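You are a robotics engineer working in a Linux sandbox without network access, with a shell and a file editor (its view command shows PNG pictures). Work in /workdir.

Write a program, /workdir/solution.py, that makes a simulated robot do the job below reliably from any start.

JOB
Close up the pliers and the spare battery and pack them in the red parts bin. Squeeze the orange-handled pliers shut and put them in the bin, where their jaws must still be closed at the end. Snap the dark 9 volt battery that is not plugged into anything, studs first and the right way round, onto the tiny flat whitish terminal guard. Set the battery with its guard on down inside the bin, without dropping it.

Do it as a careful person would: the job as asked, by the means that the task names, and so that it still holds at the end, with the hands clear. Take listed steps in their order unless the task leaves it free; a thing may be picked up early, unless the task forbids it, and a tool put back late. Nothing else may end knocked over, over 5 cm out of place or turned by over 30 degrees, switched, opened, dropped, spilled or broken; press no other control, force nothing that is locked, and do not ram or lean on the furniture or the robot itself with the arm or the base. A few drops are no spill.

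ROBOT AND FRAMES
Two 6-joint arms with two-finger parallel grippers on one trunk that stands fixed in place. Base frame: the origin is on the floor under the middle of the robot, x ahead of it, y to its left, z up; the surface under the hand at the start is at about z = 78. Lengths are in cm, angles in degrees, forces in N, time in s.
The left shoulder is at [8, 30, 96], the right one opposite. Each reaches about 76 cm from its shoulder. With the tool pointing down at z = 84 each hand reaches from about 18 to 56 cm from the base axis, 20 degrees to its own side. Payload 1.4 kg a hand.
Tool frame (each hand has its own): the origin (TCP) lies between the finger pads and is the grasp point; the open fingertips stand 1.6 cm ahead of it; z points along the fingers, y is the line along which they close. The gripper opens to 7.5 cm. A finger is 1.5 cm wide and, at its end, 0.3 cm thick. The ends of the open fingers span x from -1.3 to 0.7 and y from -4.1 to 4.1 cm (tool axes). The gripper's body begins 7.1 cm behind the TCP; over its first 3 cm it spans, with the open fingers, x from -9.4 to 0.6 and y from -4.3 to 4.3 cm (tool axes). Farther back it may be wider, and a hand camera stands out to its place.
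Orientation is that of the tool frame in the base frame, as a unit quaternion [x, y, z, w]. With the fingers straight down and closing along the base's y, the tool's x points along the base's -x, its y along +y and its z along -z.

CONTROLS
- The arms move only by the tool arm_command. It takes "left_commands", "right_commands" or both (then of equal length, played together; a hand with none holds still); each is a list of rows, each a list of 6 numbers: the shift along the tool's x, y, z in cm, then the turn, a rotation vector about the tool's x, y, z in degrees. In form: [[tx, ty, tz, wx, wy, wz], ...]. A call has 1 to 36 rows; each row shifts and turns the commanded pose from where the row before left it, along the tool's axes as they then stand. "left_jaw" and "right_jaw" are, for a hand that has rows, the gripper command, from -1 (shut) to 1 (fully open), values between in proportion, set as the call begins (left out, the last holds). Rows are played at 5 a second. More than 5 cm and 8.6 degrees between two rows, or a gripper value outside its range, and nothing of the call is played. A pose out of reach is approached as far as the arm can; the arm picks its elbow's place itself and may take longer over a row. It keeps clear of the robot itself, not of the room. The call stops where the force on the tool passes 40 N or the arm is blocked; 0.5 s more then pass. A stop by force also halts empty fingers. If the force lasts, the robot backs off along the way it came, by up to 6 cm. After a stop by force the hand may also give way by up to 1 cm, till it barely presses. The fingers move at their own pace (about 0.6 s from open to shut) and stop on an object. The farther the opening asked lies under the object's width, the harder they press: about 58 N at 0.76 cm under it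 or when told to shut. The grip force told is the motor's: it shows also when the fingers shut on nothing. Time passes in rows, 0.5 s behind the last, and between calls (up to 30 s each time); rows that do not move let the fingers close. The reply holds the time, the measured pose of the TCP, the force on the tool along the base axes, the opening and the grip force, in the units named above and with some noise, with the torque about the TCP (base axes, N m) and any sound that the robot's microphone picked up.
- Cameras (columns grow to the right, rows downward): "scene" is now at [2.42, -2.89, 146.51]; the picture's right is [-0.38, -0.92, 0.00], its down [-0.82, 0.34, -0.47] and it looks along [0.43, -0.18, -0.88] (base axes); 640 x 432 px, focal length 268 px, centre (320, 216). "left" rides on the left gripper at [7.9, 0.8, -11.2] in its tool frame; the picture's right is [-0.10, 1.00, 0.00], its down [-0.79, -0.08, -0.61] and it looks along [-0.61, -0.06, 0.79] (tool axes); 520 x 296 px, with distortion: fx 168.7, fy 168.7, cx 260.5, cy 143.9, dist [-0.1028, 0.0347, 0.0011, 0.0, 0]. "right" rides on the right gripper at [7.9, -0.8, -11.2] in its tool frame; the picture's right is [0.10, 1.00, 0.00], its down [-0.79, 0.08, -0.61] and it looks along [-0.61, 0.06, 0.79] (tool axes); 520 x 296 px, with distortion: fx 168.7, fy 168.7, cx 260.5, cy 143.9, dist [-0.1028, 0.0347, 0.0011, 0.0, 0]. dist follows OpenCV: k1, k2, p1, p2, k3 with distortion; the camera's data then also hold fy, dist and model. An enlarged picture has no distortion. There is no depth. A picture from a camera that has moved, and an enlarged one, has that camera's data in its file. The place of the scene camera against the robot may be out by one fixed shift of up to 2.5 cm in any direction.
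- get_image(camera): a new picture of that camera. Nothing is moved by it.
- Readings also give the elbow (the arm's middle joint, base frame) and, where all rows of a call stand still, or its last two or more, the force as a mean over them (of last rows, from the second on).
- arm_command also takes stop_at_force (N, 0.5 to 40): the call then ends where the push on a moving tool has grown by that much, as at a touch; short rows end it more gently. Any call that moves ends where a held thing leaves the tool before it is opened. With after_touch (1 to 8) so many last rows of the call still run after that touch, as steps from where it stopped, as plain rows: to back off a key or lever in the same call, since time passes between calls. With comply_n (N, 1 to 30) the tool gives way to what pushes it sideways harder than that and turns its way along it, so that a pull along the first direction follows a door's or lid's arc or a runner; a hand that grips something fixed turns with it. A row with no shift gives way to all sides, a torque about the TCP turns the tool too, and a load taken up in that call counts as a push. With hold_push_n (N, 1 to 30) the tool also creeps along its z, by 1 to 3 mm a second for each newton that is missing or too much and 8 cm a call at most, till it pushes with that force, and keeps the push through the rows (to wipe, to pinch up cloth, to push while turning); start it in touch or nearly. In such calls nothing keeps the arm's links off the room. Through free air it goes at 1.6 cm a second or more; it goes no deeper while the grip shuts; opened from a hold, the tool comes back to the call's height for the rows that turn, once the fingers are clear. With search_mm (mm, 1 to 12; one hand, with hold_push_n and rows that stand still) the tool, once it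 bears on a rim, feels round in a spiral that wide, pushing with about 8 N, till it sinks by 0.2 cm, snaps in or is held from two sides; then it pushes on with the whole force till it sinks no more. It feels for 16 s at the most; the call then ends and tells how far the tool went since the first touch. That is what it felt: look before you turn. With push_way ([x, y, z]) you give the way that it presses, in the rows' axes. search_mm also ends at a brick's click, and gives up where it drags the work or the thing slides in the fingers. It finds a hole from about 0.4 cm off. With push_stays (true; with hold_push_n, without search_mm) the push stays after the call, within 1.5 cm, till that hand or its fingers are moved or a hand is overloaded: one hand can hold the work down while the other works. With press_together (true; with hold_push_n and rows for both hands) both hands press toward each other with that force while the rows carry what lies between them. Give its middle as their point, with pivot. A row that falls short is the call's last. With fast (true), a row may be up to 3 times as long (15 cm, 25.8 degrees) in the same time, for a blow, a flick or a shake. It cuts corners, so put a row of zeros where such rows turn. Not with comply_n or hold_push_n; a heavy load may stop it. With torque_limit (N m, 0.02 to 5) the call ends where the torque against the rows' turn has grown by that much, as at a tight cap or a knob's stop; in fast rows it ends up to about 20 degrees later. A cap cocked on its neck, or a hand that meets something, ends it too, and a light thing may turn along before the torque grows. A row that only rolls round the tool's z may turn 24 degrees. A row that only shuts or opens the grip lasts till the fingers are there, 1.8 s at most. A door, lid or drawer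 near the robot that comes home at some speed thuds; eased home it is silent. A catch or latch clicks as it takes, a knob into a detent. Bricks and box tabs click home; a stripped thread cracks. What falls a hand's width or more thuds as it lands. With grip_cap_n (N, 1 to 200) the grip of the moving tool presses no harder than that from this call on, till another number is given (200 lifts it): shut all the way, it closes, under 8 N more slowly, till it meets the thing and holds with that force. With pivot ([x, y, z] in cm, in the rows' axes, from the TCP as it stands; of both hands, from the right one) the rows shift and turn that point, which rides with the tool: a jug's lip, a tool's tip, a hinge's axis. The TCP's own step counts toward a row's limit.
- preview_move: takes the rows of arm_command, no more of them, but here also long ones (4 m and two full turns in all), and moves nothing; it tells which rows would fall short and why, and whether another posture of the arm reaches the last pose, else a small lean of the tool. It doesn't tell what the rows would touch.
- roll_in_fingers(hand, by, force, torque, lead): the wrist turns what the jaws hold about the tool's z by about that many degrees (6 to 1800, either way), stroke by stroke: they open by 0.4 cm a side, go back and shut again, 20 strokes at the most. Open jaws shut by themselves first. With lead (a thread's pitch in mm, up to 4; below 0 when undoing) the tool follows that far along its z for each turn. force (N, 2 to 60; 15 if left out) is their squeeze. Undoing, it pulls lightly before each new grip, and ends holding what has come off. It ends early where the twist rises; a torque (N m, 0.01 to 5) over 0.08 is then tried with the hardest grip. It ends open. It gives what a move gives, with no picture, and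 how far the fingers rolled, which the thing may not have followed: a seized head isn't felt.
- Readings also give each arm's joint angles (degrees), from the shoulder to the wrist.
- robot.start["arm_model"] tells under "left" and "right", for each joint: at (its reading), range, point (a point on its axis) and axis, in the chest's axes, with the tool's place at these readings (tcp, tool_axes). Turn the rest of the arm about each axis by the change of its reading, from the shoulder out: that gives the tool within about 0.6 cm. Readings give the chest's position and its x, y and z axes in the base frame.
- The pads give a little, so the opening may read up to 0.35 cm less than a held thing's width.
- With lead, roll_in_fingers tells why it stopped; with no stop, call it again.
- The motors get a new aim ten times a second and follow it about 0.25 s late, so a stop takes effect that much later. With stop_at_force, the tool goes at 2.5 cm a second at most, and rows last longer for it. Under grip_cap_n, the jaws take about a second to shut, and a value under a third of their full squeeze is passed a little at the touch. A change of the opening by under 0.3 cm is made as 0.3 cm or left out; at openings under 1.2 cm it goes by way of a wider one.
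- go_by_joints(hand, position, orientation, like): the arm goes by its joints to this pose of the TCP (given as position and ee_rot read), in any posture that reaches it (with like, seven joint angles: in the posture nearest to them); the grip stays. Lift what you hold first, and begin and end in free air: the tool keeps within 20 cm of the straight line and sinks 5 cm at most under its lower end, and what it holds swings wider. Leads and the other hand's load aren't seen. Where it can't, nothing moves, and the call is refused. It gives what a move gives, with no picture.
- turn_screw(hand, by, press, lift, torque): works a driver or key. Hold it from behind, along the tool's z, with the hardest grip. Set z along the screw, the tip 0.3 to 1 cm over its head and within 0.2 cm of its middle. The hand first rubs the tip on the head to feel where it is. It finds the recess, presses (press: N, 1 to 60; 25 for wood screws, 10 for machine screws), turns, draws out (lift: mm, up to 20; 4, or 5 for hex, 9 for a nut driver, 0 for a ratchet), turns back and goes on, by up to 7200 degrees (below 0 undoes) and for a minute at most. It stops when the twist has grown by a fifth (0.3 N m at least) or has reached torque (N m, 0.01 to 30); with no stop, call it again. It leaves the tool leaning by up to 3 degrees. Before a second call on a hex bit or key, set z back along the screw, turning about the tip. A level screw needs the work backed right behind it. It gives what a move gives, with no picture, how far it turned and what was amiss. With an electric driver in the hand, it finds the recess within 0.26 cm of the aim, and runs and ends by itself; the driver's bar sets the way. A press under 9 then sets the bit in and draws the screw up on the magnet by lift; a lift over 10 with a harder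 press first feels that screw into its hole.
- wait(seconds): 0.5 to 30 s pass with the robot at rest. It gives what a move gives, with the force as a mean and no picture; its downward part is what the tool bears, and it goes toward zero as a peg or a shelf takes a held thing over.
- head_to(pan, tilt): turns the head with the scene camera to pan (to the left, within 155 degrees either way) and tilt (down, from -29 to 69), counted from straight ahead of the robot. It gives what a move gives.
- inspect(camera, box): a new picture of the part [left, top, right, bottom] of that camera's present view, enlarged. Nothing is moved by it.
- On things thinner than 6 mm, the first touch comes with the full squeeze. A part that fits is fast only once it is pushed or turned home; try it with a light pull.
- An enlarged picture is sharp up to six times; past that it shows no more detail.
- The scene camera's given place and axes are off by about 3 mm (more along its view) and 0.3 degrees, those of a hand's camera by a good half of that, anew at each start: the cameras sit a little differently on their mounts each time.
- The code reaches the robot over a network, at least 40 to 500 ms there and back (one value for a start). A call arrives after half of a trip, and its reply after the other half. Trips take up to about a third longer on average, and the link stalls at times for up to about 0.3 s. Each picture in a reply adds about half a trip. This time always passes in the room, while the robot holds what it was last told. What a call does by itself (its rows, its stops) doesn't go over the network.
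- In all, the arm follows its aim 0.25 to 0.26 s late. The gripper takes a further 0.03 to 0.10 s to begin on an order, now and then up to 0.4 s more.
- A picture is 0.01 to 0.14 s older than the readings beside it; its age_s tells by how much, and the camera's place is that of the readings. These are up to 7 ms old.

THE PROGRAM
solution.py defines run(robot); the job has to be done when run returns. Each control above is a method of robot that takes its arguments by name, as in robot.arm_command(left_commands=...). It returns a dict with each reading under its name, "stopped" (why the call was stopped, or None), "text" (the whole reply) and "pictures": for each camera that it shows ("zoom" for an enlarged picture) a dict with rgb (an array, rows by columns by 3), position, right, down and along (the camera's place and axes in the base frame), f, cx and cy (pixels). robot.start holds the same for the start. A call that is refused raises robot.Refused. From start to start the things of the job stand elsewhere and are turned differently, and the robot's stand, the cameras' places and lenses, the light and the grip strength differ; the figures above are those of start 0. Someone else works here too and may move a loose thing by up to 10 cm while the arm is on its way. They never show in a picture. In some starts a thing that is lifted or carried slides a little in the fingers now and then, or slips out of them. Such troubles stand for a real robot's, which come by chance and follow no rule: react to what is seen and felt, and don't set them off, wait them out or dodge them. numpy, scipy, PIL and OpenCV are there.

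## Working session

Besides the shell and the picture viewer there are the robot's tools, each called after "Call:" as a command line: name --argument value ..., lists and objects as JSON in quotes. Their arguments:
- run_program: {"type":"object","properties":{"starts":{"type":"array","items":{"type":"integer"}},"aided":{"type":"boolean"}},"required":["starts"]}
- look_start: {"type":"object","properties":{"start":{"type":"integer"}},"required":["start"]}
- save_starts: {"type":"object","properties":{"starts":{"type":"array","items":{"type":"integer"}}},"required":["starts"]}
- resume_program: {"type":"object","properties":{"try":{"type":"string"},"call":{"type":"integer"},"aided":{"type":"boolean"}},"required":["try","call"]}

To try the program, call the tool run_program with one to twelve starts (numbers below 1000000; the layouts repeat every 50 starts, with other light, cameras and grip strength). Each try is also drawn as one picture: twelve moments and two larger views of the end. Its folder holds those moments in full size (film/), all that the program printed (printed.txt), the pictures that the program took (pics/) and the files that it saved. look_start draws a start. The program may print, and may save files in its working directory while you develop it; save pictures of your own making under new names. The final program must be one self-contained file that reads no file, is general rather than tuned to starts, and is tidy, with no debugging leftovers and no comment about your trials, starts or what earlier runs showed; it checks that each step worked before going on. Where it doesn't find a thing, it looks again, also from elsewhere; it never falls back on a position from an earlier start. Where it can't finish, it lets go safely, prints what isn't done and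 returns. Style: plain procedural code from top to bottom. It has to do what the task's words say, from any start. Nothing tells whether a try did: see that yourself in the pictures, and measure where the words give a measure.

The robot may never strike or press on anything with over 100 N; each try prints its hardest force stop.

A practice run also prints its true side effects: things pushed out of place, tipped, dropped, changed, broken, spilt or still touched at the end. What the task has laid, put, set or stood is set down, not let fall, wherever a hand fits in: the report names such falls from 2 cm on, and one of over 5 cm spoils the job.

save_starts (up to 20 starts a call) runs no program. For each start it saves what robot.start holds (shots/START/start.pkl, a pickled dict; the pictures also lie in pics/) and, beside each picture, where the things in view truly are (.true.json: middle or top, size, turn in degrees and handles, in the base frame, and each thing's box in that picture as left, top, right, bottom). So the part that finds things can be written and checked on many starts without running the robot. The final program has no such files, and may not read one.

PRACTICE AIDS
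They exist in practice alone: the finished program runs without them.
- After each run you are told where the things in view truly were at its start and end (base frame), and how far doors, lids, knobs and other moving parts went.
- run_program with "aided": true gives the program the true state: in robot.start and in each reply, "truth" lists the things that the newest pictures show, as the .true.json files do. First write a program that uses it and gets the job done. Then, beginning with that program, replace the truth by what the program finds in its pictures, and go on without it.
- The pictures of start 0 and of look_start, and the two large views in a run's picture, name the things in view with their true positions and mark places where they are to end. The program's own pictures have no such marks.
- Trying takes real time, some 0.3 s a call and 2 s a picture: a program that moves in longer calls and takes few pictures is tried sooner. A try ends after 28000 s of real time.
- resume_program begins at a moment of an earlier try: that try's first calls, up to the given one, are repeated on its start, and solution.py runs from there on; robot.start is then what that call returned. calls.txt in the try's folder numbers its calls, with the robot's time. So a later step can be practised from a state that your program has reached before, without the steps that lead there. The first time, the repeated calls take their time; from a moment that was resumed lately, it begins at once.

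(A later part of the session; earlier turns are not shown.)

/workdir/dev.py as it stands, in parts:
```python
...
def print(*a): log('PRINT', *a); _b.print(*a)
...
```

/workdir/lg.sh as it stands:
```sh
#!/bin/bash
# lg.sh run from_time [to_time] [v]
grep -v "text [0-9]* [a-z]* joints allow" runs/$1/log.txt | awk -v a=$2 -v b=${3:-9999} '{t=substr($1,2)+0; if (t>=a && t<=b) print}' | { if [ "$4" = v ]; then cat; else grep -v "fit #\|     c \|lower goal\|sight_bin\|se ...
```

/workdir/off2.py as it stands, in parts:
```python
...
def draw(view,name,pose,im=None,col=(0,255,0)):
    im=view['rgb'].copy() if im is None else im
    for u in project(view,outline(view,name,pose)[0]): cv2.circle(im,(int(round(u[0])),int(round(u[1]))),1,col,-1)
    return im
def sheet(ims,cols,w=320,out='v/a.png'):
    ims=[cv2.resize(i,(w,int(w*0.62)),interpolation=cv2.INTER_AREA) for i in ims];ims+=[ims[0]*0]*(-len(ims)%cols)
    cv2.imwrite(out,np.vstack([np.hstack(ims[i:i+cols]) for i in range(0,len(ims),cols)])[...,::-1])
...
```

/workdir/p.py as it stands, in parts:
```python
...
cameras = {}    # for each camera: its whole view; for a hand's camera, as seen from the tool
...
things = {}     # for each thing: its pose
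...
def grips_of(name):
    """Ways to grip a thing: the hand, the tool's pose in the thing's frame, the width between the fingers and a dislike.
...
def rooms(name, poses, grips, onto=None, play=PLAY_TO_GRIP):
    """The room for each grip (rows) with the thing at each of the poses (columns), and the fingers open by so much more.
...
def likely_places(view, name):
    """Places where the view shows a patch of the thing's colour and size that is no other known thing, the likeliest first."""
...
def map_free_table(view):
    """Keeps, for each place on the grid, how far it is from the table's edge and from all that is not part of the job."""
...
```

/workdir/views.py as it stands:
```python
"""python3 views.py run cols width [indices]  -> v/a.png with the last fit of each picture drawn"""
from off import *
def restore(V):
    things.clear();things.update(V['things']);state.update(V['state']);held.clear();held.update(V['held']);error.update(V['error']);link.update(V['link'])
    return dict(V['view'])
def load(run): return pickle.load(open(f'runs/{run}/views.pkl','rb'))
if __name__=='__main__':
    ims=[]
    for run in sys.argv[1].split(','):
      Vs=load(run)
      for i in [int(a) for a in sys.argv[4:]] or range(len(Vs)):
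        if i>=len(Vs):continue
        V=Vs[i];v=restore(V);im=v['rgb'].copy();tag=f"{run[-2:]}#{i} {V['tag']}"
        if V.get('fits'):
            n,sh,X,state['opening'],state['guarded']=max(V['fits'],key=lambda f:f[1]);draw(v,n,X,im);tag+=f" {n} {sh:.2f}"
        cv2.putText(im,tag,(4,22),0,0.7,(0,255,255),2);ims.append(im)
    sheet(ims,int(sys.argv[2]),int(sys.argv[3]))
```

```bash
cd /workdir && for s in 101 105 114 122; do echo "=== $s"; grep -E "DROP|PRINT|find ->|choose ->" runs/037_start$s/log.txt | cut -c1-210 | awk '/DROP/{f=1} f' | head -24; done
```

```text
=== 101
[112] DROP pliers [53.82 -8.13 93.91] y-71.6 t27.1
[117] PRINT Trouble: the pliers slipped out of the fingers.
[126] find -> bin [52.92 -5.18 78.  ] y179.4 t0.0 share 1.00 open 0 head -0.02 TRUE [52.7, -3.6, 84.2] y180.0 t0
[126] find -> pliers None share 0.00 open 0 head -0.02 TRUE [54.7, -2.1, 79.3] y-59.0 t0 pivot [55.8, -6.4, 79.3] open 0.0
[126] find -> battery [53.62 18.47 78.  ] y-90.2 t0.0 share 0.93 open 0 head -0.02 TRUE [53.0, 20.0, 80.3] y-90.0 t0
[126] find -> guard [41.92 14.59 78.  ] y106.2 t0.0 share 1.00 open 0 head -0.02 TRUE [41.7, 16.2, 78.3] y106.0 t0
[137] find -> pliers [56.46 -8.18 78.4 ] y-59.0 t0.0 share 0.97 open 0 head -0.02 TRUE [54.7, -2.1, 79.3] y-59.0 t0 pivot [55.8, -6.4, 79.3] open 0.0
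[144] choose -> guard left width 3.0 grip z [-0.   -0.17 -0.98] goal [42. 15. 78.] y150.0 t0.0 final True
[186] choose -> guard left width 2.91 grip z [ 0.   -0.18 -0.98] goal [42. 15. 78.] y150.0 t0.0 final True
[218] choose -> battery left width 2.6 grip z [ 0.    0.34 -0.94] goal [42.   14.82 78.6 ] y150.5 t0.0 final True
[250] choose -> battery left width 2.54 grip z [ 0.    0.34 -0.94] goal [42.   14.82 78.6 ] y150.5 t0.0 final True
[264] DROP battery [ 34.13 -21.99  97.31] y154.4 t88.0
[268] PRINT Trouble: the battery slipped out of the fingers.
[280] find -> bin [52.92 -5.19 78.  ] y179.4 t0.0 share 0.99 open 0 head -0.02 TRUE [52.7, -3.6, 84.2] y180.0 t0
[280] find -> pliers None share 0.81 open 0 head -0.02 TRUE [54.7, -2.1, 79.3] y-59.0 t0 pivot [55.8, -6.4, 79.3] open 0.0
[280] find -> battery None share 0.66 open 0 head -0.02 TRUE [35.5, -18.3, 96.5] y156.0 t88
[280] find -> guard [42.02 14.72 78.  ] y149.6 t0.0 share 1.00 open 0 head -0.02 TRUE [41.5, 16.2, 78.3] y150.0 t0
[295] find -> pliers [56.16 -7.93 78.4 ] y-59.5 t0.0 share 0.92 open 0 head -0.02 TRUE [54.7, -2.1, 79.3] y-59.0 t0 pivot [55.8, -6.4, 79.3] open 0.0
[295] find -> battery None share 0.00 open 0 head -0.02 TRUE [35.5, -18.3, 96.5] y156.0 t88
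[310] find -> battery None share 0.00 open 0 head -0.02 TRUE [35.5, -18.3, 96.5] y156.0 t88
[326] find -> battery None share 0.00 open 0 head -0.02 TRUE [35.5, -18.3, 96.5] y156.0 t88
[345] find -> battery None share 0.02 open 0 head -0.02 TRUE [35.5, -18.3, 96.5] y156.0 t88
[364] find -> battery None share 0.53 open 0 head -0.02 TRUE [35.5, -18.3, 96.5] y156.0 t88
[380] find -> battery None share 0.00 open 0 head -0.02 TRUE [35.5, -18.3, 96.5] y156.0 t88
=== 105
[341] DROP battery [47.27  7.78 87.61] y-58.9 t51.6
[345] PRINT Trouble: the battery slipped out of the fingers.
[352] find -> bin [59.54 -5.95 78.  ] y8.1 t0.0 share 0.98 open 0 head 0.06 TRUE [59.5, -4.9, 84.3] y9.0 t0
[352] find -> pliers None share 0.80 open 0 head 0.06 TRUE [62.9, -4.7, 79.3] y-85.0 t0 pivot [62.0, -9.1, 79.3] open 0.0
[352] find -> battery [62.05 -8.91 79.25] y0.6 t90.0 share 0.77 open 0 head 0.06 TRUE [51.7, 12.2, 78.9] y-90.0 t90
[352] find -> guard [38.84 11.65 78.  ] y-119.4 t0.0 share 1.00 open 0 head 0.06 TRUE [38.9, 12.8, 78.3] y-119.0 t0
[365] find -> pliers None share 0.74 open 0 head 0.06 TRUE [62.9, -4.7, 79.3] y-85.0 t0 pivot [62.0, -9.1, 79.3] open 0.0
[388] find -> pliers None share 0.00 open 0 head 0.06 TRUE [62.9, -4.7, 79.3] y-85.0 t0 pivot [62.0, -9.1, 79.3] open 0.0
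[395] PRINT Trouble: no hand has room to move the battery.
[395] find -> bin [59.54 -5.95 78.  ] y8.1 t0.0 share 0.98 open 0 head 0.06 TRUE [59.5, -4.9, 84.3] y9.0 t0
[409] find -> pliers [62.07 -9.91 78.4 ] y-86.4 t0.0 share 0.71 open 0 head 0.06 TRUE [62.9, -4.7, 79.3] y-85.0 t0 pivot [62.0, -9.1, 79.3] open 0.0
[409] find -> battery None share 0.51 open 0 head 0.06 TRUE [51.7, 12.2, 78.9] y-90.0 t90
[409] find -> guard [39.08 11.23 78.  ] y-119.0 t0.0 share 0.95 open 0 head 0.06 TRUE [38.9, 12.8, 78.3] y-119.0 t0
[432] find -> battery None share 0.64 open 0 head 0.06 TRUE [51.7, 12.2, 78.9] y-90.0 t90
[440] PRINT Trouble: no hand has room to move the battery.
[440] find -> bin [59.55 -5.95 78.  ] y8.1 t0.0 share 0.98 open 0 head 0.06 TRUE [59.5, -4.9, 84.3] y9.0 t0
[440] find -> pliers None share 0.80 open 0 head 0.06 TRUE [62.9, -4.7, 79.3] y-85.0 t0 pivot [62.0, -9.1, 79.3] open 0.0
[440] find -> battery [62.06 -8.91 79.25] y0.6 t90.0 share 0.77 open 0 head 0.06 TRUE [51.7, 12.2, 78.9] y-90.0 t90
[440] find -> guard [38.83 11.65 78.  ] y-119.3 t0.0 share 1.00 open 0 head 0.06 TRUE [38.9, 12.8, 78.3] y-119.0 t0
[456] find -> pliers None share 0.42 open 0 head 0.06 TRUE [62.9, -4.7, 79.3] y-85.0 t0 pivot [62.0, -9.1, 79.3] open 0.0
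[480] find -> pliers [61.97 -9.9  78.4 ] y-86.3 t0.0 share 0.95 open 0 head 0.06 TRUE [62.9, -4.7, 79.3] y-85.0 t0 pivot [62.0, -9.1, 79.3] open 0.0
[488] PRINT Trouble: no hand has room to move the battery.
[488] find -> bin [59.54 -5.95 78.  ] y8.1 t0.0 share 0.98 open 0 head 0.06 TRUE [59.5, -4.9, 84.3] y9.0 t0
[488] find -> pliers None share 0.81 open 0 head 0.06 TRUE [62.9, -4.7, 79.3] y-85.0 t0 pivot [62.0, -9.1, 79.3] open 0.0
=== 114
[84] DROP pliers [ 43.17 -21.37  88.89] y-84.5 t9.6
[90] PRINT Trouble: the pliers slipped out of the fingers.
[94] find -> bin [60.71 -8.2  78.  ] y0.1 t0.0 share 0.99 open 0 head -0.67 TRUE [60.0, -7.0, 84.2] y0.0 t0
[94] find -> pliers [ 45.87 -21.01  78.  ] y-80.0 t0.0 share 0.84 open 0 head -0.67 TRUE [45.9, -15.5, 78.9] y-79.0 t0 pivot [45.5, -19.9, 78.9] open -0.0
[94] find -> battery [58.86 18.9  78.  ] y-89.4 t0.0 share 0.90 open 0 head -0.67 TRUE [58.0, 20.0, 80.3] y-90.0 t0
[94] find -> guard [38.97 15.64 78.  ] y139.0 t0.0 share 1.00 open 0 head -0.67 TRUE [38.5, 16.9, 78.3] y139.0 t0
[94] choose -> pliers right width 6.5 grip z [-0.5   0.03 -0.87] goal [ 62.55 -12.73  79.52] y-96.0 t17.0 final True
[135] choose -> pliers right width 6.49 grip z [-0.5   0.05 -0.86] goal [ 62.61 -12.93  79.51] y-96.4 t17.2 final True
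[202] find -> bin [61.23 -8.21 78.  ] y-1.5 t0.0 share 1.00 open 0 head -0.66 TRUE [60.5, -7.0, 84.2] y-2.0 t0
[202] find -> pliers None share 0.00 open 0 head -0.66 TRUE [63.5, -7.7, 79.3] y-97.0 t0 pivot [61.8, -11.7, 79.3] open -0.0
[202] find -> battery [58.85 18.89 78.  ] y-89.5 t0.0 share 0.89 open 0 head -0.66 TRUE [58.0, 20.0, 80.3] y-90.0 t0
[202] find -> guard [38.97 15.63 78.  ] y139.0 t0.0 share 1.00 open 0 head -0.66 TRUE [38.5, 16.9, 78.3] y139.0 t0
[210] find -> pliers [ 62.7 -12.6  78.4] y-97.8 t0.0 share 0.48 open 0 head -0.66 TRUE [63.5, -7.7, 79.3] y-97.0 t0 pivot [61.8, -11.7, 79.3] open -0.0
[224] choose -> guard left width 2.0 grip z [-0.17  0.   -0.98] goal [39. 15. 78.] y150.0 t0.0 final True
[260] choose -> guard left width 1.9 grip z [-0.17 -0.   -0.98] goal [39. 15. 78.] y150.0 t0.0 final True
[285] choose -> battery left width 2.6 grip z [ 0.    0.34 -0.94] goal [38.84 15.05 78.6 ] y150.1 t0.0 final True
[312] choose -> battery left width 2.55 grip z [ 0.    0.33 -0.94] goal [38.84 15.05 78.6 ] y150.1 t0.0 final True
[316] DROP battery [60.27 18.4  93.47] y-91.1 t15.6
[321] PRINT Trouble: the battery slipped out of the fingers.
[327] find -> bin [61.23 -8.21 78.  ] y-1.5 t0.0 share 1.00 open 0 head -0.67 TRUE [60.5, -7.0, 84.2] y-2.0 t0
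[327] find -> pliers None share 0.00 open 0 head -0.67 TRUE [63.5, -7.7, 79.3] y-97.0 t0 pivot [61.8, -11.7, 79.3] open -0.0
[327] find -> battery [58.82 15.04 78.85] y-16.6 t90.0 share 0.89 open 0 head -0.67 TRUE [57.2, 13.9, 78.9] y163.0 t90
[327] find -> guard [38.84 15.13 78.  ] y150.2 t0.0 share 1.00 open 0 head -0.67 TRUE [38.3, 16.4, 78.3] y150.0 t0
[336] find -> pliers [ 62.61 -12.61  78.4 ] y-98.1 t0.0 share 0.67 open 0 head -0.67 TRUE [63.5, -7.7, 79.3] y-97.0 t0 pivot [61.8, -11.7, 79.3] open -0.0
=== 122
[88] DROP pliers [ 43.55 -28.44  98.46] y-78.0 t28.2
[94] PRINT Trouble: the pliers slipped out of the fingers.
[99] find -> bin [56.35 -8.   78.  ] y0.1 t0.0 share 0.99 open 0 head -0.65 TRUE [55.0, -7.0, 84.2] y0.0 t0
[99] find -> pliers None share 0.77 open 0 head -0.65 TRUE [40.1, -25.3, 78.9] y-91.0 t0 pivot [38.8, -29.5, 78.9] open 3.0
[99] find -> battery [54.46 19.09 78.  ] y-90.0 t0.0 share 0.91 open 0 head -0.65 TRUE [53.0, 20.0, 80.3] y-90.0 t0
[99] find -> guard [44.46  3.28 78.  ] y51.3 t0.0 share 1.00 open 0 head -0.65 TRUE [43.0, 4.3, 78.3] y51.0 t0
[112] find -> pliers None share 0.73 open 0 head -0.65 TRUE [40.1, -25.3, 78.9] y-91.0 t0 pivot [38.8, -29.5, 78.9] open 3.0
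[131] find -> pliers None share 0.63 open 0 head -0.65 TRUE [40.1, -25.3, 78.9] y-91.0 t0 pivot [38.8, -29.5, 78.9] open 3.0
[146] choose -> guard left width 2.0 grip z [ 0.34 -0.   -0.94] goal [39.  6. 78.] y-120.0 t0.0 final True
[168] PRINT Trouble: the guard cannot be seen in the expected place.
[182] find -> bin [56.35 -8.   78.  ] y0.1 t0.0 share 0.99 open 0 head -0.65 TRUE [55.0, -7.0, 84.2] y0.0 t0
[182] find -> pliers None share 0.76 open 0 head -0.65 TRUE [40.1, -25.3, 78.9] y-91.0 t0 pivot [38.8, -29.5, 78.9] open 3.0
[182] find -> battery [54.46 19.09 78.  ] y-90.0 t0.0 share 0.92 open 0 head -0.65 TRUE [53.0, 20.0, 80.3] y-90.0 t0
[182] find -> guard [43.05 -5.47 78.  ] y52.8 t0.0 share 1.00 open 0 head -0.65 TRUE [41.6, -4.4, 78.3] y53.0 t0
[197] find -> pliers None share 0.00 open 0 head -0.65 TRUE [40.1, -25.3, 78.9] y-91.0 t0 pivot [38.8, -29.5, 78.9] open 3.0
[209] find -> pliers None share 0.63 open 0 head -0.65 TRUE [40.1, -25.3, 78.9] y-91.0 t0 pivot [38.8, -29.5, 78.9] open 3.0
[224] choose -> guard right width 3.0 grip z [-0.   -0.34 -0.94] goal [36. -6. 78.] y-150.0 t0.0 final True
[267] choose -> guard right width 2.92 grip z [-0.   -0.34 -0.94] goal [36. -6. 78.] y-150.0 t0.0 final True
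[304] PRINT Trouble: the guard cannot be seen in the expected place.
[316] find -> bin [56.34 -8.   78.  ] y0.1 t0.0 share 0.99 open 0 head -0.66 TRUE [55.0, -7.0, 84.2] y0.0 t0
[325] find -> pliers None share 0.71 open 0 head -0.66 TRUE [40.1, -25.3, 78.9] y-91.0 t0 pivot [38.8, -29.5, 78.9] open 3.0
[325] find -> battery [54.53 19.11 78.  ] y-90.5 t0.0 share 0.86 open 0 head -0.66 TRUE [53.0, 20.0, 80.3] y-90.0 t0
[325] find -> guard None share 0.30 open 0 head -0.66 TRUE [36.0, -4.2, 79.5] y30.0 t90
[345] find -> pliers None share 0.73 open 0 head -0.66 TRUE [40.1, -25.3, 78.9] y-91.0 t0 pivot [38.8, -29.5, 78.9] open 3.0
```

View /workdir/runs/037_start122/film.png

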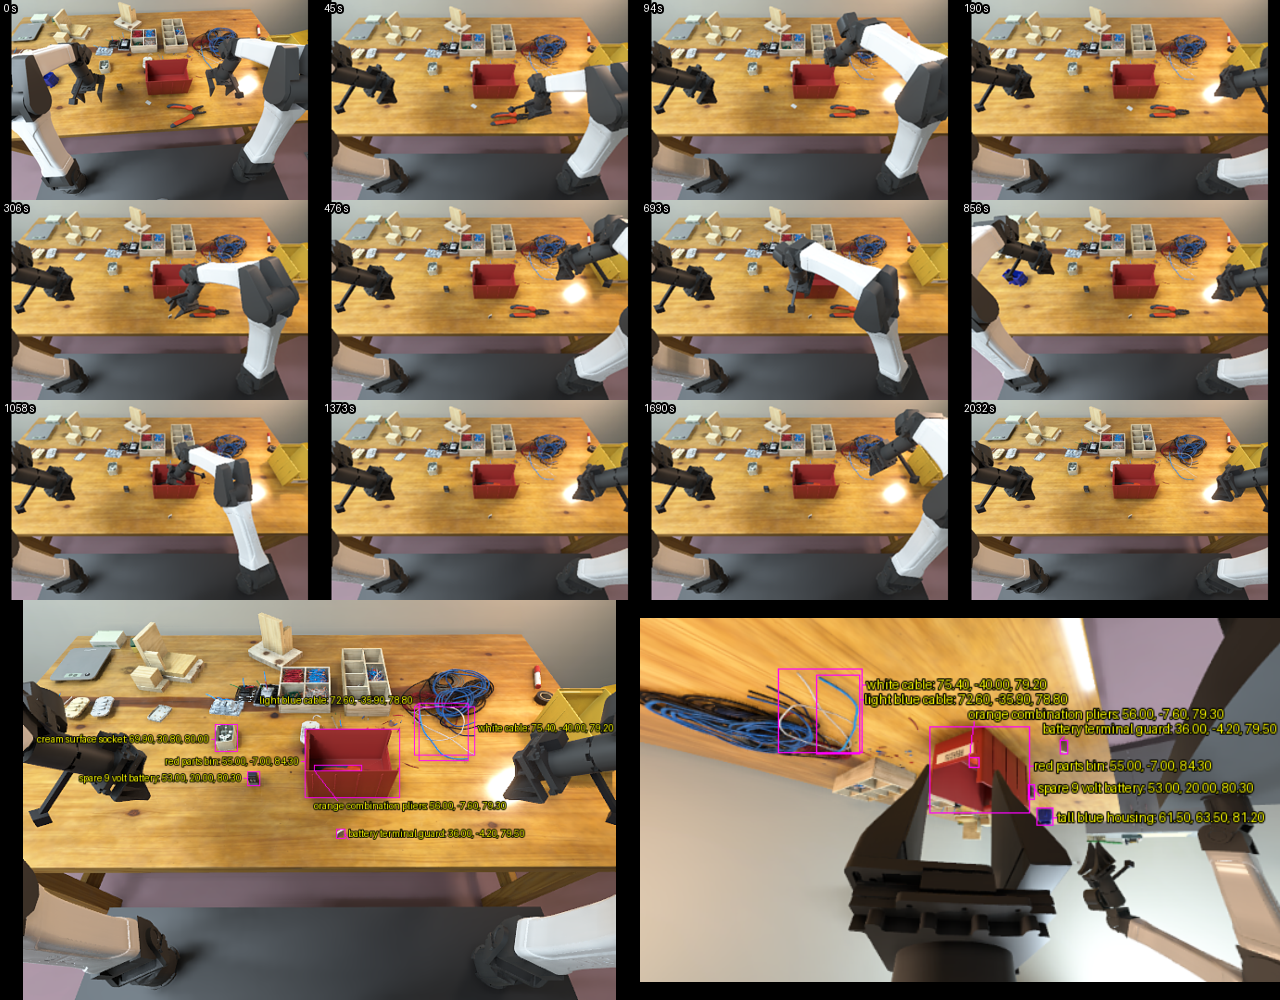

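```bash
cd /workdir && ./lg.sh 037_start122 220 326 v | cut -c1-220
```

```text
[224] choose -> guard right width 3.0 grip z [-0. -0.34 -0.94] goal [36. -6. 78.] y-150.0 t0.0 final True
[236] set_gap -> right 4.6: 4.56 force 0.0
[236] route -> right to [42.75 -5.24 83.78] q [ 49. 43. 85. 53. -19. -93.] least 3.20 top 99 call 154
[245] fit #52 right bin 0.98 moved [-0.03 0.75 -0.42] [-0.12 1.25 -0.42]
[245] fit #52 right bin 0.99 moved [-0.01 0.01 0.05] [ 0.01 -0.03 -0.05]
[245] sight_bin -> right True err [ 1.21 -0.54 -0.03] [ 1.65 -0.87 0.94]
[245] fit #53 right guard 0.83 moved [-0.01 0.01 0.16] [0.01 0. 5.68]
[245] look -> right guard [43.04 -5.11 78. ] y53.5 t0.0 err [ 1.2 -0.53 -0.19] [ 1.64 -0.88 0.94] TRUE [41.6, -4.4, 78.3] y53.0 t0
[249] fit #54 right guard 0.79 moved [ 0.01 -0.05 0.02] [0.02 0.01 0.12]
[249] look -> right guard [43. -5.11 78. ] y53.6 t0.0 err [ 1.2 -0.53 -0.21] [ 1.62 -0.89 0.94] TRUE [41.6, -4.4, 78.3] y53.0 t0
[249] lower goal [42.69 -4.88 79.78]
[250] c [42.94 -4.56 82.45] r [ 0.7 -0.14 0.1 ] F [-0.8, -1.8, 1.2] gap 4.56 strain [ 0.87 -0.09 -0.35] 
[251] c [42.66 -4.99 81.63] r [-0.15 -0.13 0.04] F [2.3, 3.8, 0.1] gap 4.56 strain [ 0.94 0.04 -0.14] 
[252] c [42.67 -4.91 81.22] r [-0.07 -0.27 0.06] F [-0.3, -1.6, 1.9] gap 4.56 strain [ 0.98 0.06 -0.33] 
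[253] c [42.68 -4.97 80.83] r [-0.24 0.02 0.12] F [-2.0, -1.9, 0.1] gap 4.56 strain [ 1. 0.16 -0.24] 
[254] c [42.79 -4.8 80.64] r [ 0.14 -0.34 0.1 ] F [0.8, 1.0, 1.1] gap 4.56 strain [ 0.91 0.08 -0.35] 
[254] c [42.62 -5. 80.17] r [-0.38 0.19 -0.13] F [-2.6, -2.4, 0.5] gap 4.56 strain [ 0.99 0.2 -0.19] 
[256] c [42.71 -4.88 79.98] r [-0.09 -0.02 -0.07] F [1.4, 1.8, 0.8] gap 4.56 strain [ 0.98 0.21 -0.29] 
[256] c [42.74 -4.76 79.81] r [ 0.18 0.01 -0.14] F [-0.1, 0.8, 1.3] gap 4.56 strain [ 0.95 0.1 -0.42] 
[257] c [42.78 -4.8 79.8 ] r [ 0.25 -0.13 -0.12] F [0.3, 2.1, 3.6] gap 4.56 strain [ 0.87 0.04 -0.71] 
[258] c [42.75 -4.81 79.77] r [-0.24 -0.47 -0.09] F [-3.4, -2.3, 4.6] gap 4.56 strain [ 0.83 -0.02 -0.98] 
[259] c [42.75 -4.81 79.77] r [-0.02 -0.52 -0.01] F [0.6, 2.8, 5.6] gap 4.56 strain [ 0.77 -0.08 -1.28] 
[260] c [42.74 -4.84 79.81] r [-0.14 -0.48 0.07] F [-2.1, 0.1, 0.9] gap 4.56 strain [ 0.71 -0.12 -0.72] 
[260] lower -> right height -0.01 off [0.05 0.04 0.03] [-0.14 -0.48 0.07] F [-2.1, 0.1, 0.9]
[263] set_gap -> right 0.0: 2.92 force 16.1
[267] fit #55 right guard 0.65 moved [ 0.01 -0. -0.05] [ 0.05 -0.1 0.37]
[267] check_grip -> slid 0.05 gap 2.92 in tool [-0.28 -0.01 1.82] now [43.19 -4.8 81.92] y53.9 t0.8 TRUE [41.7, -4.1, 82.2] y53.0 t0
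[267] choose -> guard right width 2.92 grip z [-0. -0.34 -0.94] goal [36. -6. 78.] y-150.0 t0.0 final True
[267] route -> right to [36.18 -6.32 83.8 ] q [ 25. 32. 102. 49. 19. 86.] least 3.04 top 88 call 185
[284] fit #56 right guard 0.78 moved [ 0.05 -0.1 -0.24] [-0.03 0.05 0.07]
[284] check_grip -> slid 0.26 gap 2.92 in tool [-0.46 -0.01 2. ] now [36.15 -6.06 81.92] y-150.6 t0.2 TRUE [34.8, -5.1, 82.8] y-151.0 t1
[285] lower goal [36.13 -6.22 80.04]
[286] c [36.41 -6.14 83.66] r [ 0.31 -0.23 -0.17] F [-1.3, -0.9, 1.4] gap 2.92 strain [ 0.69 0.13 -0.66] 
[287] c [36.18 -6.24 83.1 ] r [-0.09 -0. -0.11] F [0.0, 0.3, 1.6] gap 2.92 strain [ 0.68 0.15 -0.71] 
[288] c [36.13 -6.16 82.54] r [-0.02 -0.2 0.11] F [1.0, 0.2, 1.5] gap 2.92 strain [ 0.71 0.09 -0.75] 
[288] c [36.11 -6.22 81.93] r [-0.14 -0.13 0.03] F [0.3, 0.4, 1.8] gap 2.92 strain [ 0.75 0.09 -0.74] 
[289] c [36.09 -6.23 81.31] r [-0.18 0.02 0.06] F [0.6, -0.2, 1.5] gap 2.92 strain [ 0.81 0.1 -0.72] 
[290] c [36.1 -6.21 81.02] r [-0.1 -0.02 -0.05] F [-0.8, -0.6, 1.3] gap 2.92 strain [ 0.85 0.09 -0.73] 
[291] c [36.1 -6.25 80.66] r [-0.1 -0.02 -0.05] F [-1.4, -0.5, 1.8] gap 2.92 strain [ 0.88 0.12 -0.67] 
[292] c [36.11 -6.22 80.32] r [-0.1 -0.02 -0.05] F [-1.0, 0.6, 1.2] gap 2.92 strain [ 0.91 0.12 -0.63] 
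[293] c [36.16 -6.22 79.99] r [-0.14 -0.1 -0.12] F [-0.3, 0.1, 2.4] gap 2.92 strain [ 0.89 0.12 -0.6 ] 
[294] c [36.03 -6.25 79.69] r [-0.11 0.11 0.17] F [-1.4, -1.0, 1.7] gap 2.92 strain [ 0.99 0.15 -0.6 ] 
[294] c [36.1 -6.18 79.56] r [0.31 0.16 0.09] F [-0.6, -0.5, 2.9] gap 2.92 strain [ 1.03 0.11 -0.76] 
[295] c [36.22 -6.15 79.53] r [ 0.43 -0.04 -0.05] F [-3.2, -0.9, 3.9] gap 2.92 strain [ 0.96 0.04 -1.03] 
[296] c [36.18 -6.1 79.52] r [ 0.36 -0.03 0.22] F [-2.4, -0.7, 4.1] gap 2.92 strain [ 0.92 -0.09 -1.32] 
[297] c [36.14 -6.02 79.48] r [0.51 0.01 0.21] F [-3.7, -1.1, 5.6] gap 2.92 strain [ 0.93 -0.29 -1.57] 
[298] c [36.19 -6.13 79.53] r [0.5 0.04 0.06] F [-0.4, 0.5, 2.4] gap 2.92 strain [ 0.85 -0.38 -1.04] 
[298] lower -> right height -0.55 off [ 0.06 0.09 -0.5 ] [0.5 0.04 0.06] F [-0.4, 0.5, 2.4]
[300] set_gap -> right 4.5: 4.51 force 0.1
[304] fit #57 right guard 0.17 moved [-0.01 -0.07 -0.01] [-0. 0. -5.3]
[304] PRINT Trouble: the guard cannot be seen in the expected place.
[308] route -> right to [ 37.23 -38.86 98.84] q [-25. -1. 105. 63. 33. -66.] least 3.33 top 99 call 221
[316] find -> bin [56.34 -8. 78. ] y0.1 t0.0 share 0.99 open 0 head -0.66 TRUE [55.0, -7.0, 84.2] y0.0 t0
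[316] fit #60 left bin 1.00 moved [-0.11 0.18 -0.25] [0.5 0.14 0.68]
[316] fit #60 left bin 1.00 moved [-0. 0. 0.] [-0. -0. 0.]
[316] sight_bin -> left True err [ 0.94 -0.96 -0.49] [-0.48 3.51 0.76]
[316] fit #61 right bin 1.00 moved [ 0.78 1.09 -0.9 ] [-1.26 -0.53 -0.09]
[316] fit #61 right bin 1.00 moved [ 0. 0. -0.] [ 0. -0.01 0. ]
[316] sight_bin -> right True err [ 1.19 -1.79 0.34] [ 0.59 -1.93 0.81]
[316] route -> left to [41.87 8.42 93.42] q [-32. 22. 87. 52. 2. 2.] least 6.00 top 98 call 229
[325] fit #62 left bin 1.00 moved [-0.03 -0.37 -0.44] [-0.28 1.7 -0.34]
[325] fit #62 left bin 1.00 moved [ 0. -0. -0.] [-0. 0. -0.]
[325] sight_bin -> left True err [ 1.02 -0.25 -0.4 ] [2.34 0.72 1.16]
[325] look_out -> left [41.89 8.54 93.51] shown 414
[325] fit #64 left pliers 0.37 moved [-0.12 -0.08 0.32] [-0.17 -0. -1.11]
[325] fit #64 left pliers 0.17 moved [0.04 0.47 0.04] [-0.01 -0. -0.38]
[325] fit #64 left pliers 0.48 moved [-0.09 0.74 0.31] [-0.1 -0.12 -0.78]
[325] fit #64 left pliers 0.18 moved [-0. -0.27 -0.01] [ 0.02 -0. -0.75]
[325] fit #64 left pliers 0.40 moved [-0.39 -0.22 0.22] [ 0.01 0.05 -1.95]
[325] fit #64 left pliers 0.20 moved [ 0.2 -1.11 -0.06] [ 0.02 -0. -1.42]
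[325] fit #64 left pliers 0.44 moved [-0.02 -0.17 0.24] [-0.05 0.06 0.44]
[325] fit #64 left pliers 0.29 moved [ 0.04 0.44 -0.09] [-0.01 0.03 -0.83]
[325] fit #64 left pliers 0.43 moved [-0.43 -0.03 0.29] [-0.2 -0.02 -3.1 ]
[325] fit #64 left pliers 0.26 moved [ 0.01 -0.35 -0.11] [ 0.04 0.07 -0.58]
[325] fit #64 left pliers 0.72 moved [-0.09 0.14 0.13] [-0.29 0.03 -0.35]
[325] fit #64 left pliers 0.38 moved [ 0.2 -0.86 0.02] [-0.05 0.01 1.03]
[325] fit #64 left pliers 0.48 moved [ 0.11 -0.21 0.19] [ 0.01 -0.08 1.46]
[325] fit #64 left pliers 0.46 moved [-0.07 0.04 -0.06] [ 0.07 -0.02 0.58]
[325] fit #64 left pliers 0.72 moved [-0.03 0.43 0.2 ] [-0.04 0.01 -0.01]
[325] fit #64 left pliers 0.65 moved [-0.07 0.17 0.29] [-0.01 -0.01 -0.59]
[325] fit #64 left pliers 0.78 moved [-0.1 0.27 0.33] [ 0.03 -0.03 0.46]
[325] fit #64 left pliers 0.71 moved [-0. 0. 0.01] [-0.03 0.01 -0. ]
[325] fit #64 left pliers 0.52 moved [-0.07 0.18 0.15] [-0.03 0. -1.73]
[325] fit #64 left pliers 0.43 moved [-0.07 0.21 0.16] [-0.01 0. -3.23]
[325] find -> pliers None share 0.71 open 0 head -0.66 TRUE [40.1, -25.3, 78.9] y-91.0 t0 pivot [38.8, -29.5, 78.9] open 3.0
[325] fit #65 left battery 0.86 moved [ 0.19 -0. -0.24] [-0.61 -0.22 -0.49]
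[325] find -> battery [54.53 19.11 78. ] y-90.5 t0.0 share 0.86 open 0 head -0.66 TRUE [53.0, 20.0, 80.3] y-90.0 t0
[325] fit #66 left guard 0.21 moved [-0.05 0.16 -0.02] [-0. 0.01 -6.3 ]
[325] fit #67 left guard 0.36 moved [ 0.06 -0.15 0.01] [-0.01 0.01 2.21]
[325] fit #67 left guard 0.36 moved [-0. -0.09 0.02] [-0. 0. 0.02]
[325] fit #68 left guard 0.30 moved [-0.16 -0.1 -0.01] [-0.07 -0.04 -2.72]
[325] fit #68 left guard 0.30 moved [-0.02 -0.02 -0.02] [-0.01 -0. 0.03]
[325] find -> guard None share 0.30 open 0 head -0.66 TRUE [36.0, -4.2, 79.5] y30.0 t90
[325] route -> left to [37.02 37.75 98.6 ] q [ 25. -1. 105. 63. -33. 66.] least 6.00 top 99 call 239
```

```bash
cd /workdir && python3 views.py 037_start122 3 600 53 54 55 56 57 64; grep -hE "choose -> guard" runs/03[1345]_*/log.txt | awk '{print $7}' | cut -c1-3 | sort | uniq -c; grep -E "check_grip -> .* gap (2\.9|3\.0|1\.9|2\.0|2\.1)" runs/03[1345]_*/log.txt | sed -E 's/runs.//; s/.log.txt//; s/now .*TRUE/TRUE/' | cut -c1-140 | head -70
```

```text
      3 1.8
     26 1.9
     30 2.0
      6 2.9
      7 3.0
031_start11:[349] check_grip -> slid 0.17 gap 1.92 in tool [0.37 0.08 1.93] TRUE [60.3, 12.6, 82.1] y156.0 t0
031_start11:[353] check_grip -> slid 0.08 gap 1.92 in tool [0.41 0.03 1.9 ] TRUE [57.0, 14.0, 82.7] y179.0 t1
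031_start11:[586] check_grip -> slid 0.23 gap 1.92 in tool [0.39 0.12 1.9 ] TRUE [56.9, 13.9, 81.9] y-179.0 t0
031_start11:[592] check_grip -> slid 0.07 gap 1.92 in tool [0.37 0.08 1.85] TRUE [56.6, 16.8, 82.4] y120.0 t0
031_start13:[186] check_grip -> slid 0.10 gap 1.92 in tool [-0.03  0.    1.83] TRUE [42.5, 7.9, 82.3] y4.0 t0
031_start13:[196] check_grip -> slid 0.17 gap 1.92 in tool [ 0.13 -0.02  1.81] TRUE [41.0, 8.8, 82.4] y-120.0 t0
031_start15:[212] check_grip -> slid 0.11 gap 1.91 in tool [0.02 0.01 1.83] TRUE [44.5, 12.1, 82.2] y10.0 t0
031_start15:[224] check_grip -> slid 0.00 gap 1.91 in tool [0.02 0.01 1.83] TRUE [40.7, 16.7, 82.4] y-120.0 t1
031_start16:[325] check_grip -> slid 0.12 gap 2.91 in tool [-0.13 -0.01  1.77] TRUE [33.8, 10.0, 82.0] y2.0 t0
031_start16:[339] check_grip -> slid 0.16 gap 2.91 in tool [-0.23 -0.    1.89] TRUE [35.0, 10.9, 82.5] y150.0 t1
031_start17:[241] check_grip -> slid 0.07 gap 1.92 in tool [0.13 0.04 1.94] TRUE [37.9, 3.5, 82.3] y116.0 t0
031_start17:[249] check_grip -> slid 0.11 gap 1.92 in tool [ 0.12 -0.03  2.02] TRUE [37.4, 3.0, 82.1] y-179.0 t2
031_start4:[392] check_grip -> slid 0.12 gap 1.9 in tool [ 0.44 -0.    1.7 ] TRUE [46.7, -2.3, 82.3] y-14.0 t0
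031_start4:[397] check_grip -> slid 0.14 gap 1.9 in tool [ 0.48 -0.14  1.69] TRUE [44.9, 0.4, 82.6] y-29.0 t1
031_start9:[196] check_grip -> slid 0.20 gap 2.91 in tool [-0.03  0.02  1.96] TRUE [38.4, 7.2, 82.2] y-6.0 t0
031_start9:[210] check_grip -> slid 0.11 gap 2.91 in tool [0.04 0.04 2.04] TRUE [37.3, 6.8, 82.2] y149.0 t2
033_start21:[277] check_grip -> slid 0.00 gap 1.91 in tool [0.34 0.   1.67] TRUE [46.6, 16.7, 82.3] y8.0 t0
033_start21:[285] check_grip -> slid 0.29 gap 1.91 in tool [0.13 0.01 1.87] TRUE [47.3, 15.9, 82.5] y-60.0 t2
033_start23:[370] check_grip -> slid 0.33 gap 1.92 in tool [-0.53  0.01  1.73] TRUE [49.7, 7.9, 82.3] y-130.0 t0
033_start23:[381] check_grip -> slid 0.12 gap 1.92 in tool [-0.63 -0.01  1.78] TRUE [42.2, 4.7, 82.5] y-150.0 t1
033_start25:[259] check_grip -> slid 0.29 gap 1.9 in tool [-0.12  0.07  1.57] TRUE [38.1, 15.8, 82.3] y11.0 t0
033_start25:[272] check_grip -> slid 0.09 gap 1.9 in tool [-0.12 -0.01  1.53] TRUE [40.2, 14.7, 82.4] y-119.0 t1
033_start26:[222] check_grip -> slid 0.11 gap 1.92 in tool [-0.07  0.01  1.75] TRUE [42.8, 13.3, 82.4] y42.0 t1
033_start26:[234] check_grip -> slid 0.15 gap 1.92 in tool [0.03 0.13 1.76] TRUE [44.2, 14.3, 82.3] y-120.0 t0
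033_start27:[214] check_grip -> slid 0.13 gap 1.9 in tool [ 0.12 -0.1   1.98] TRUE [45.7, 20.3, 82.1] y36.0 t0
033_start27:[225] check_grip -> slid 0.08 gap 1.9 in tool [ 0.11 -0.11  1.92] TRUE [45.3, 19.2, 82.2] y-90.0 t2
033_start28:[418] check_grip -> slid 0.11 gap 1.92 in tool [ 0.2  -0.02  1.73] TRUE [52.5, 18.3, 82.1] y-152.0 t0
033_start28:[424] check_grip -> slid 0.39 gap 1.92 in tool [ 0.34 -0.04  1.4 ] TRUE [47.6, 18.7, 82.6] y179.0 t1
033_start4:[320] check_grip -> slid 0.11 gap 1.9 in tool [ 0.47 -0.1   1.68] TRUE [46.5, -2.4, 82.2] y-14.0 t0
033_start4:[327] check_grip -> slid 0.03 gap 1.9 in tool [ 0.48 -0.12  1.7 ] TRUE [45.2, 0.6, 82.5] y-59.0 t1
034_start32:[240] check_grip -> slid 0.05 gap 1.93 in tool [ 0.27 -0.    1.71] TRUE [37.1, 5.8, 82.3] y-77.0 t0
034_start32:[245] check_grip -> slid 0.01 gap 1.93 in tool [0.28 0.   1.71] TRUE [34.4, 6.4, 82.5] y-60.0 t0
034_start34:[220] check_grip -> slid 0.29 gap 2.91 in tool [ 0.48 -0.01  1.49] TRUE [37.1, 0.6, 82.3] y-167.0 t1
034_start34:[231] check_grip -> slid 0.09 gap 2.91 in tool [ 0.56 -0.01  1.49] TRUE [34.9, 1.2, 82.6] y-61.0 t3
034_start35:[268] check_grip -> slid 0.09 gap 2.92 in tool [0.24 0.   1.91] TRUE [48.3, 15.9, 82.2] y-156.0 t0
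034_start35:[280] check_grip -> slid 0.09 gap 2.92 in tool [ 0.31 -0.    1.86] TRUE [43.0, 16.3, 82.4] y-60.0 t2
034_start36:[251] check_grip -> slid 0.34 gap 1.92 in tool [-0.45  0.03  1.92] TRUE [42.1, 7.0, 82.2] y-134.0 t0
034_start36:[257] check_grip -> slid 0.14 gap 1.92 in tool [-0.5   0.01  1.78] TRUE [37.7, 8.2, 82.7] y-90.0 t1
034_start37:[201] check_grip -> slid 0.11 gap 1.92 in tool [0.26 0.   1.91] TRUE [58.0, 12.2, 82.3] y144.0 t0
034_start38:[295] check_grip -> slid 0.09 gap 2.91 in tool [ 0.4  -0.    1.91] TRUE [42.3, 4.2, 82.1] y91.0 t0
034_start38:[306] check_grip -> slid 0.10 gap 2.91 in tool [0.41 0.01 2.  ] TRUE [40.3, 5.6, 82.3] y180.0 t2
034_start39:[248] check_grip -> slid 0.20 gap 2.93 in tool [-0.06  0.01  1.6 ] TRUE [46.5, 12.1, 82.1] y-7.0 t1
034_start39:[267] check_grip -> slid 0.19 gap 2.93 in tool [-0.15  0.13  1.7 ] TRUE [41.5, 16.5, 82.1] y151.0 t2
034_start61:[334] check_grip -> slid 0.16 gap 1.9 in tool [0.47 0.08 1.62] TRUE [60.3, 12.7, 82.2] y157.0 t0
034_start61:[339] check_grip -> slid 0.04 gap 1.9 in tool [0.48 0.1  1.65] TRUE [56.0, 13.0, 82.4] y179.0 t0
035_start11:[277] check_grip -> slid 0.21 gap 1.92 in tool [0.36 0.16 1.95] TRUE [60.2, 12.7, 82.3] y157.0 t0
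035_start11:[283] check_grip -> slid 0.04 gap 1.92 in tool [0.33 0.14 1.93] TRUE [56.9, 13.7, 82.6] y179.0 t0
035_start25:[317] check_grip -> slid 0.20 gap 1.9 in tool [-0.08  0.08  1.51] TRUE [42.2, 19.8, 82.0] y11.0 t0
035_start25:[329] check_grip -> slid 0.12 gap 1.9 in tool [-0.15 -0.01  1.54] TRUE [43.1, 20.8, 82.4] y-119.0 t1
035_start28:[273] check_grip -> slid 0.00 gap 1.92 in tool [0.28 0.   1.48] TRUE [52.9, 18.0, 82.2] y-151.0 t0
035_start28:[281] check_grip -> slid 0.08 gap 1.92 in tool [ 0.24 -0.02  1.55] TRUE [47.3, 18.2, 82.1] y152.0 t1
035_start30:[306] check_grip -> slid 0.14 gap 1.91 in tool [-0.04 -0.1   1.8 ] TRUE [37.5, 11.9, 82.3] y57.0 t0
035_start30:[320] check_grip -> slid 0.14 gap 1.91 in tool [-0.01 -0.23  1.78] TRUE [40.0, 11.0, 82.3] y-119.0 t1
035_start37:[469] check_grip -> slid 0.06 gap 1.92 in tool [ 0.49 -0.01  1.95] TRUE [58.0, 12.2, 82.3] y145.0 t0
035_start37:[474] check_grip -> slid 0.06 gap 1.92 in tool [ 0.47 -0.02  1.9 ] TRUE [55.2, 12.0, 82.1] y-180.0 t1
035_start73:[336] check_grip -> slid 0.17 gap 1.91 in tool [-0.12  0.01  1.92] TRUE [51.2, 18.1, 82.4] y-132.0 t0
035_start73:[342] check_grip -> slid 0.11 gap 1.91 in tool [-0.08  0.1   1.93] TRUE [48.4, 19.7, 82.4] y180.0 t1
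035_start76:[262] check_grip -> slid 0.24 gap 1.91 in tool [-0.07  0.04  1.78] TRUE [42.8, 13.2, 82.1] y43.0 t0
035_start76:[274] check_grip -> slid 0.13 gap 1.91 in tool [-0.2   0.03  1.78] TRUE [41.3, 14.1, 82.3] y-120.0 t1
035_start79:[343] check_grip -> slid 0.00 gap 1.92 in tool [ 0.21 -0.33  1.46] TRUE [54.3, 11.6, 82.4] y-77.0 t1
035_start79:[348] check_grip -> slid 0.00 gap 1.92 in tool [ 0.21 -0.33  1.46] TRUE [49.7, 13.7, 82.4] y-91.0 t0
035_start87:[331] check_grip -> slid 0.01 gap 1.9 in tool [0.26 0.   1.7 ] TRUE [58.1, 12.3, 82.3] y144.0 t0
035_start87:[338] check_grip -> slid 0.04 gap 1.9 in tool [0.27 0.   1.73] TRUE [58.4, 14.6, 82.2] y-151.0 t1
```

View /workdir/v/a.png

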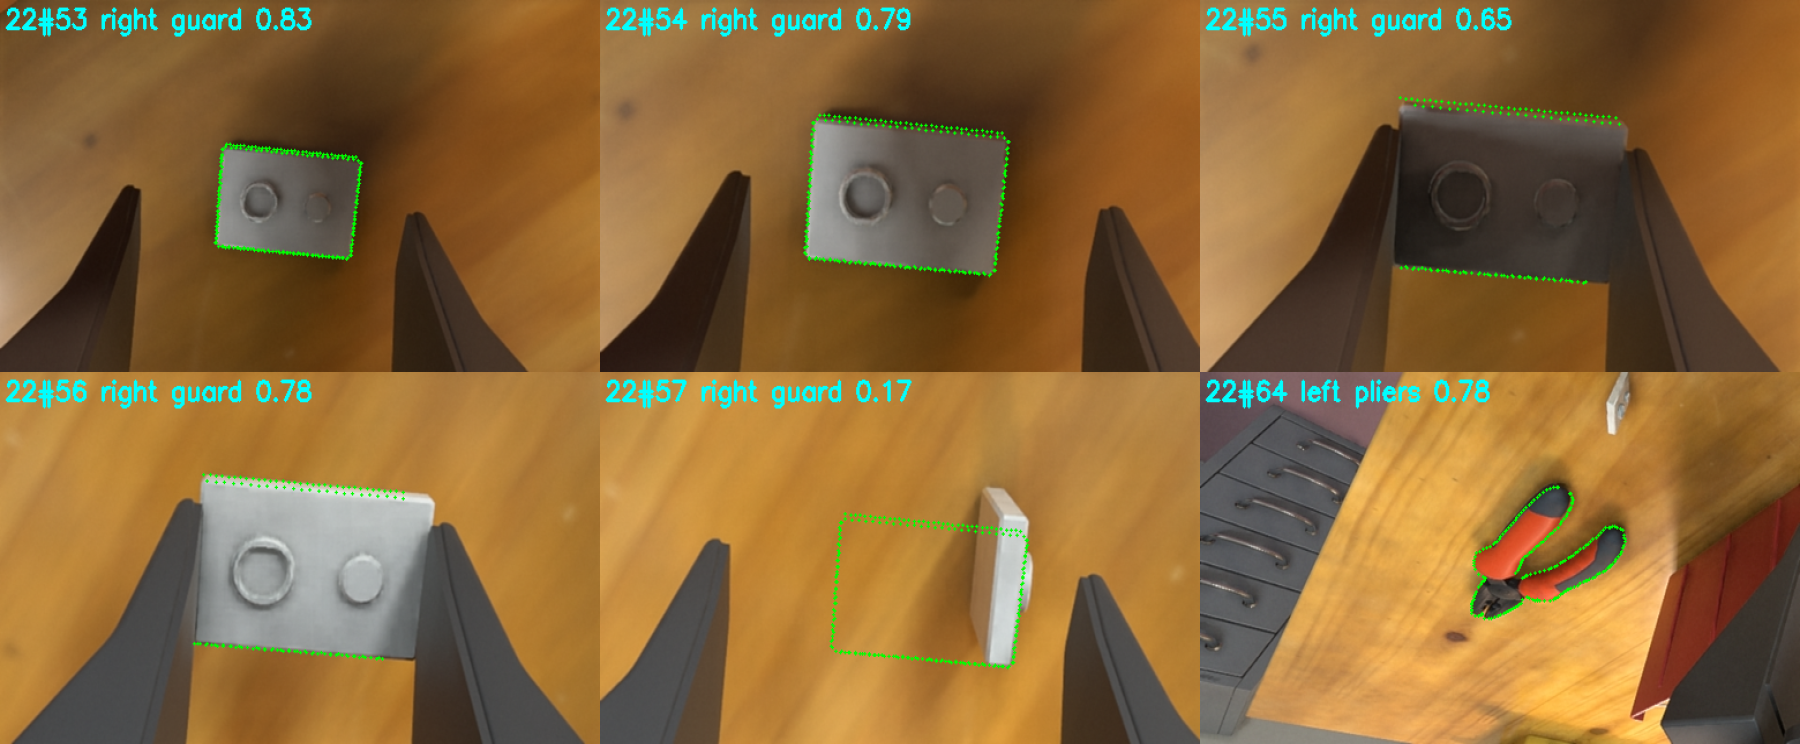

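```bash
cd /workdir && cat > t79.py <<'E'
from views import *
import p
ims=[]
Vs=load('037_start105')
for i,V in enumerate(Vs):
    if 345<V['link']['clock']<356 or 425<V['link']['clock']<434:
        v=restore(V);F=[f for f in V.get('fits',[]) if f[0]=='battery'];im=v['rgb'].copy()
        if F: draw(v,'battery',F[-1][2],im);cv2.putText(im,f"{i} {F[-1][1]:.2f} max {max(f[1] for f in F):.2f}",(4,22),0,0.8,(0,255,255),2);ims.append(im)
        elif not V.get('fits') and v['camera']=='scene' and 'bin' in things: print(i,likely_places(v,'battery'));ims.append(im)
Vs=load('037_start114')
for i,V in enumerate(Vs):
    if 321<V['link']['clock']<350 and not V.get('fits') and V['tag']=='scene': W=V;k=i
v=restore(W);print(k,{n:(X[:3,3],X[:3,2]) for n,X in things.items()});cameras['scene']=v;map_free_table(v);ims.append(v['rgb'].copy())
G=grips_of('battery');R=rooms('battery',things['battery'][None],G)[:,0]
for j in np.argsort(-R)[:8]:print(G[j][0],G[j][1][:3,2],G[j][1][:3,3],G[j][2],R[j].round(2),(things['battery']@G[j][1])[:3,2])
sheet(ims,4,450)
E
python3 t79.py
```

```text
69 [[ 30.  -43.   78. ]
 [ 64.5  -2.8  78. ]
 [ 62.5 -11.   78. ]]
78 {'bin': (array([61.2, -8.2, 78. ]), array([-0., -0.,  1.]))}Traceback (most recent call last):
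  File "/workdir/t79.py", line 14, in <module>
    G=grips_of('battery');R=rooms('battery',things['battery'][None],G)[:,0]
  File "/workdir/p.py", line 454, in grips_of
    for height in (3.85, 1.5)[:1 + has_fallen(name)] for yaw in range(0, 360, 90)]
                                   ~~~~~~~~~~^^^^^^
  File "/workdir/p.py", line 248, in has_fallen
    return held["fallen"] if held.get("name") == name else bool(things[name][2, 2] < 0.7)
                                                                ~~~~~~^^^^^^
KeyError: 'battery'
```

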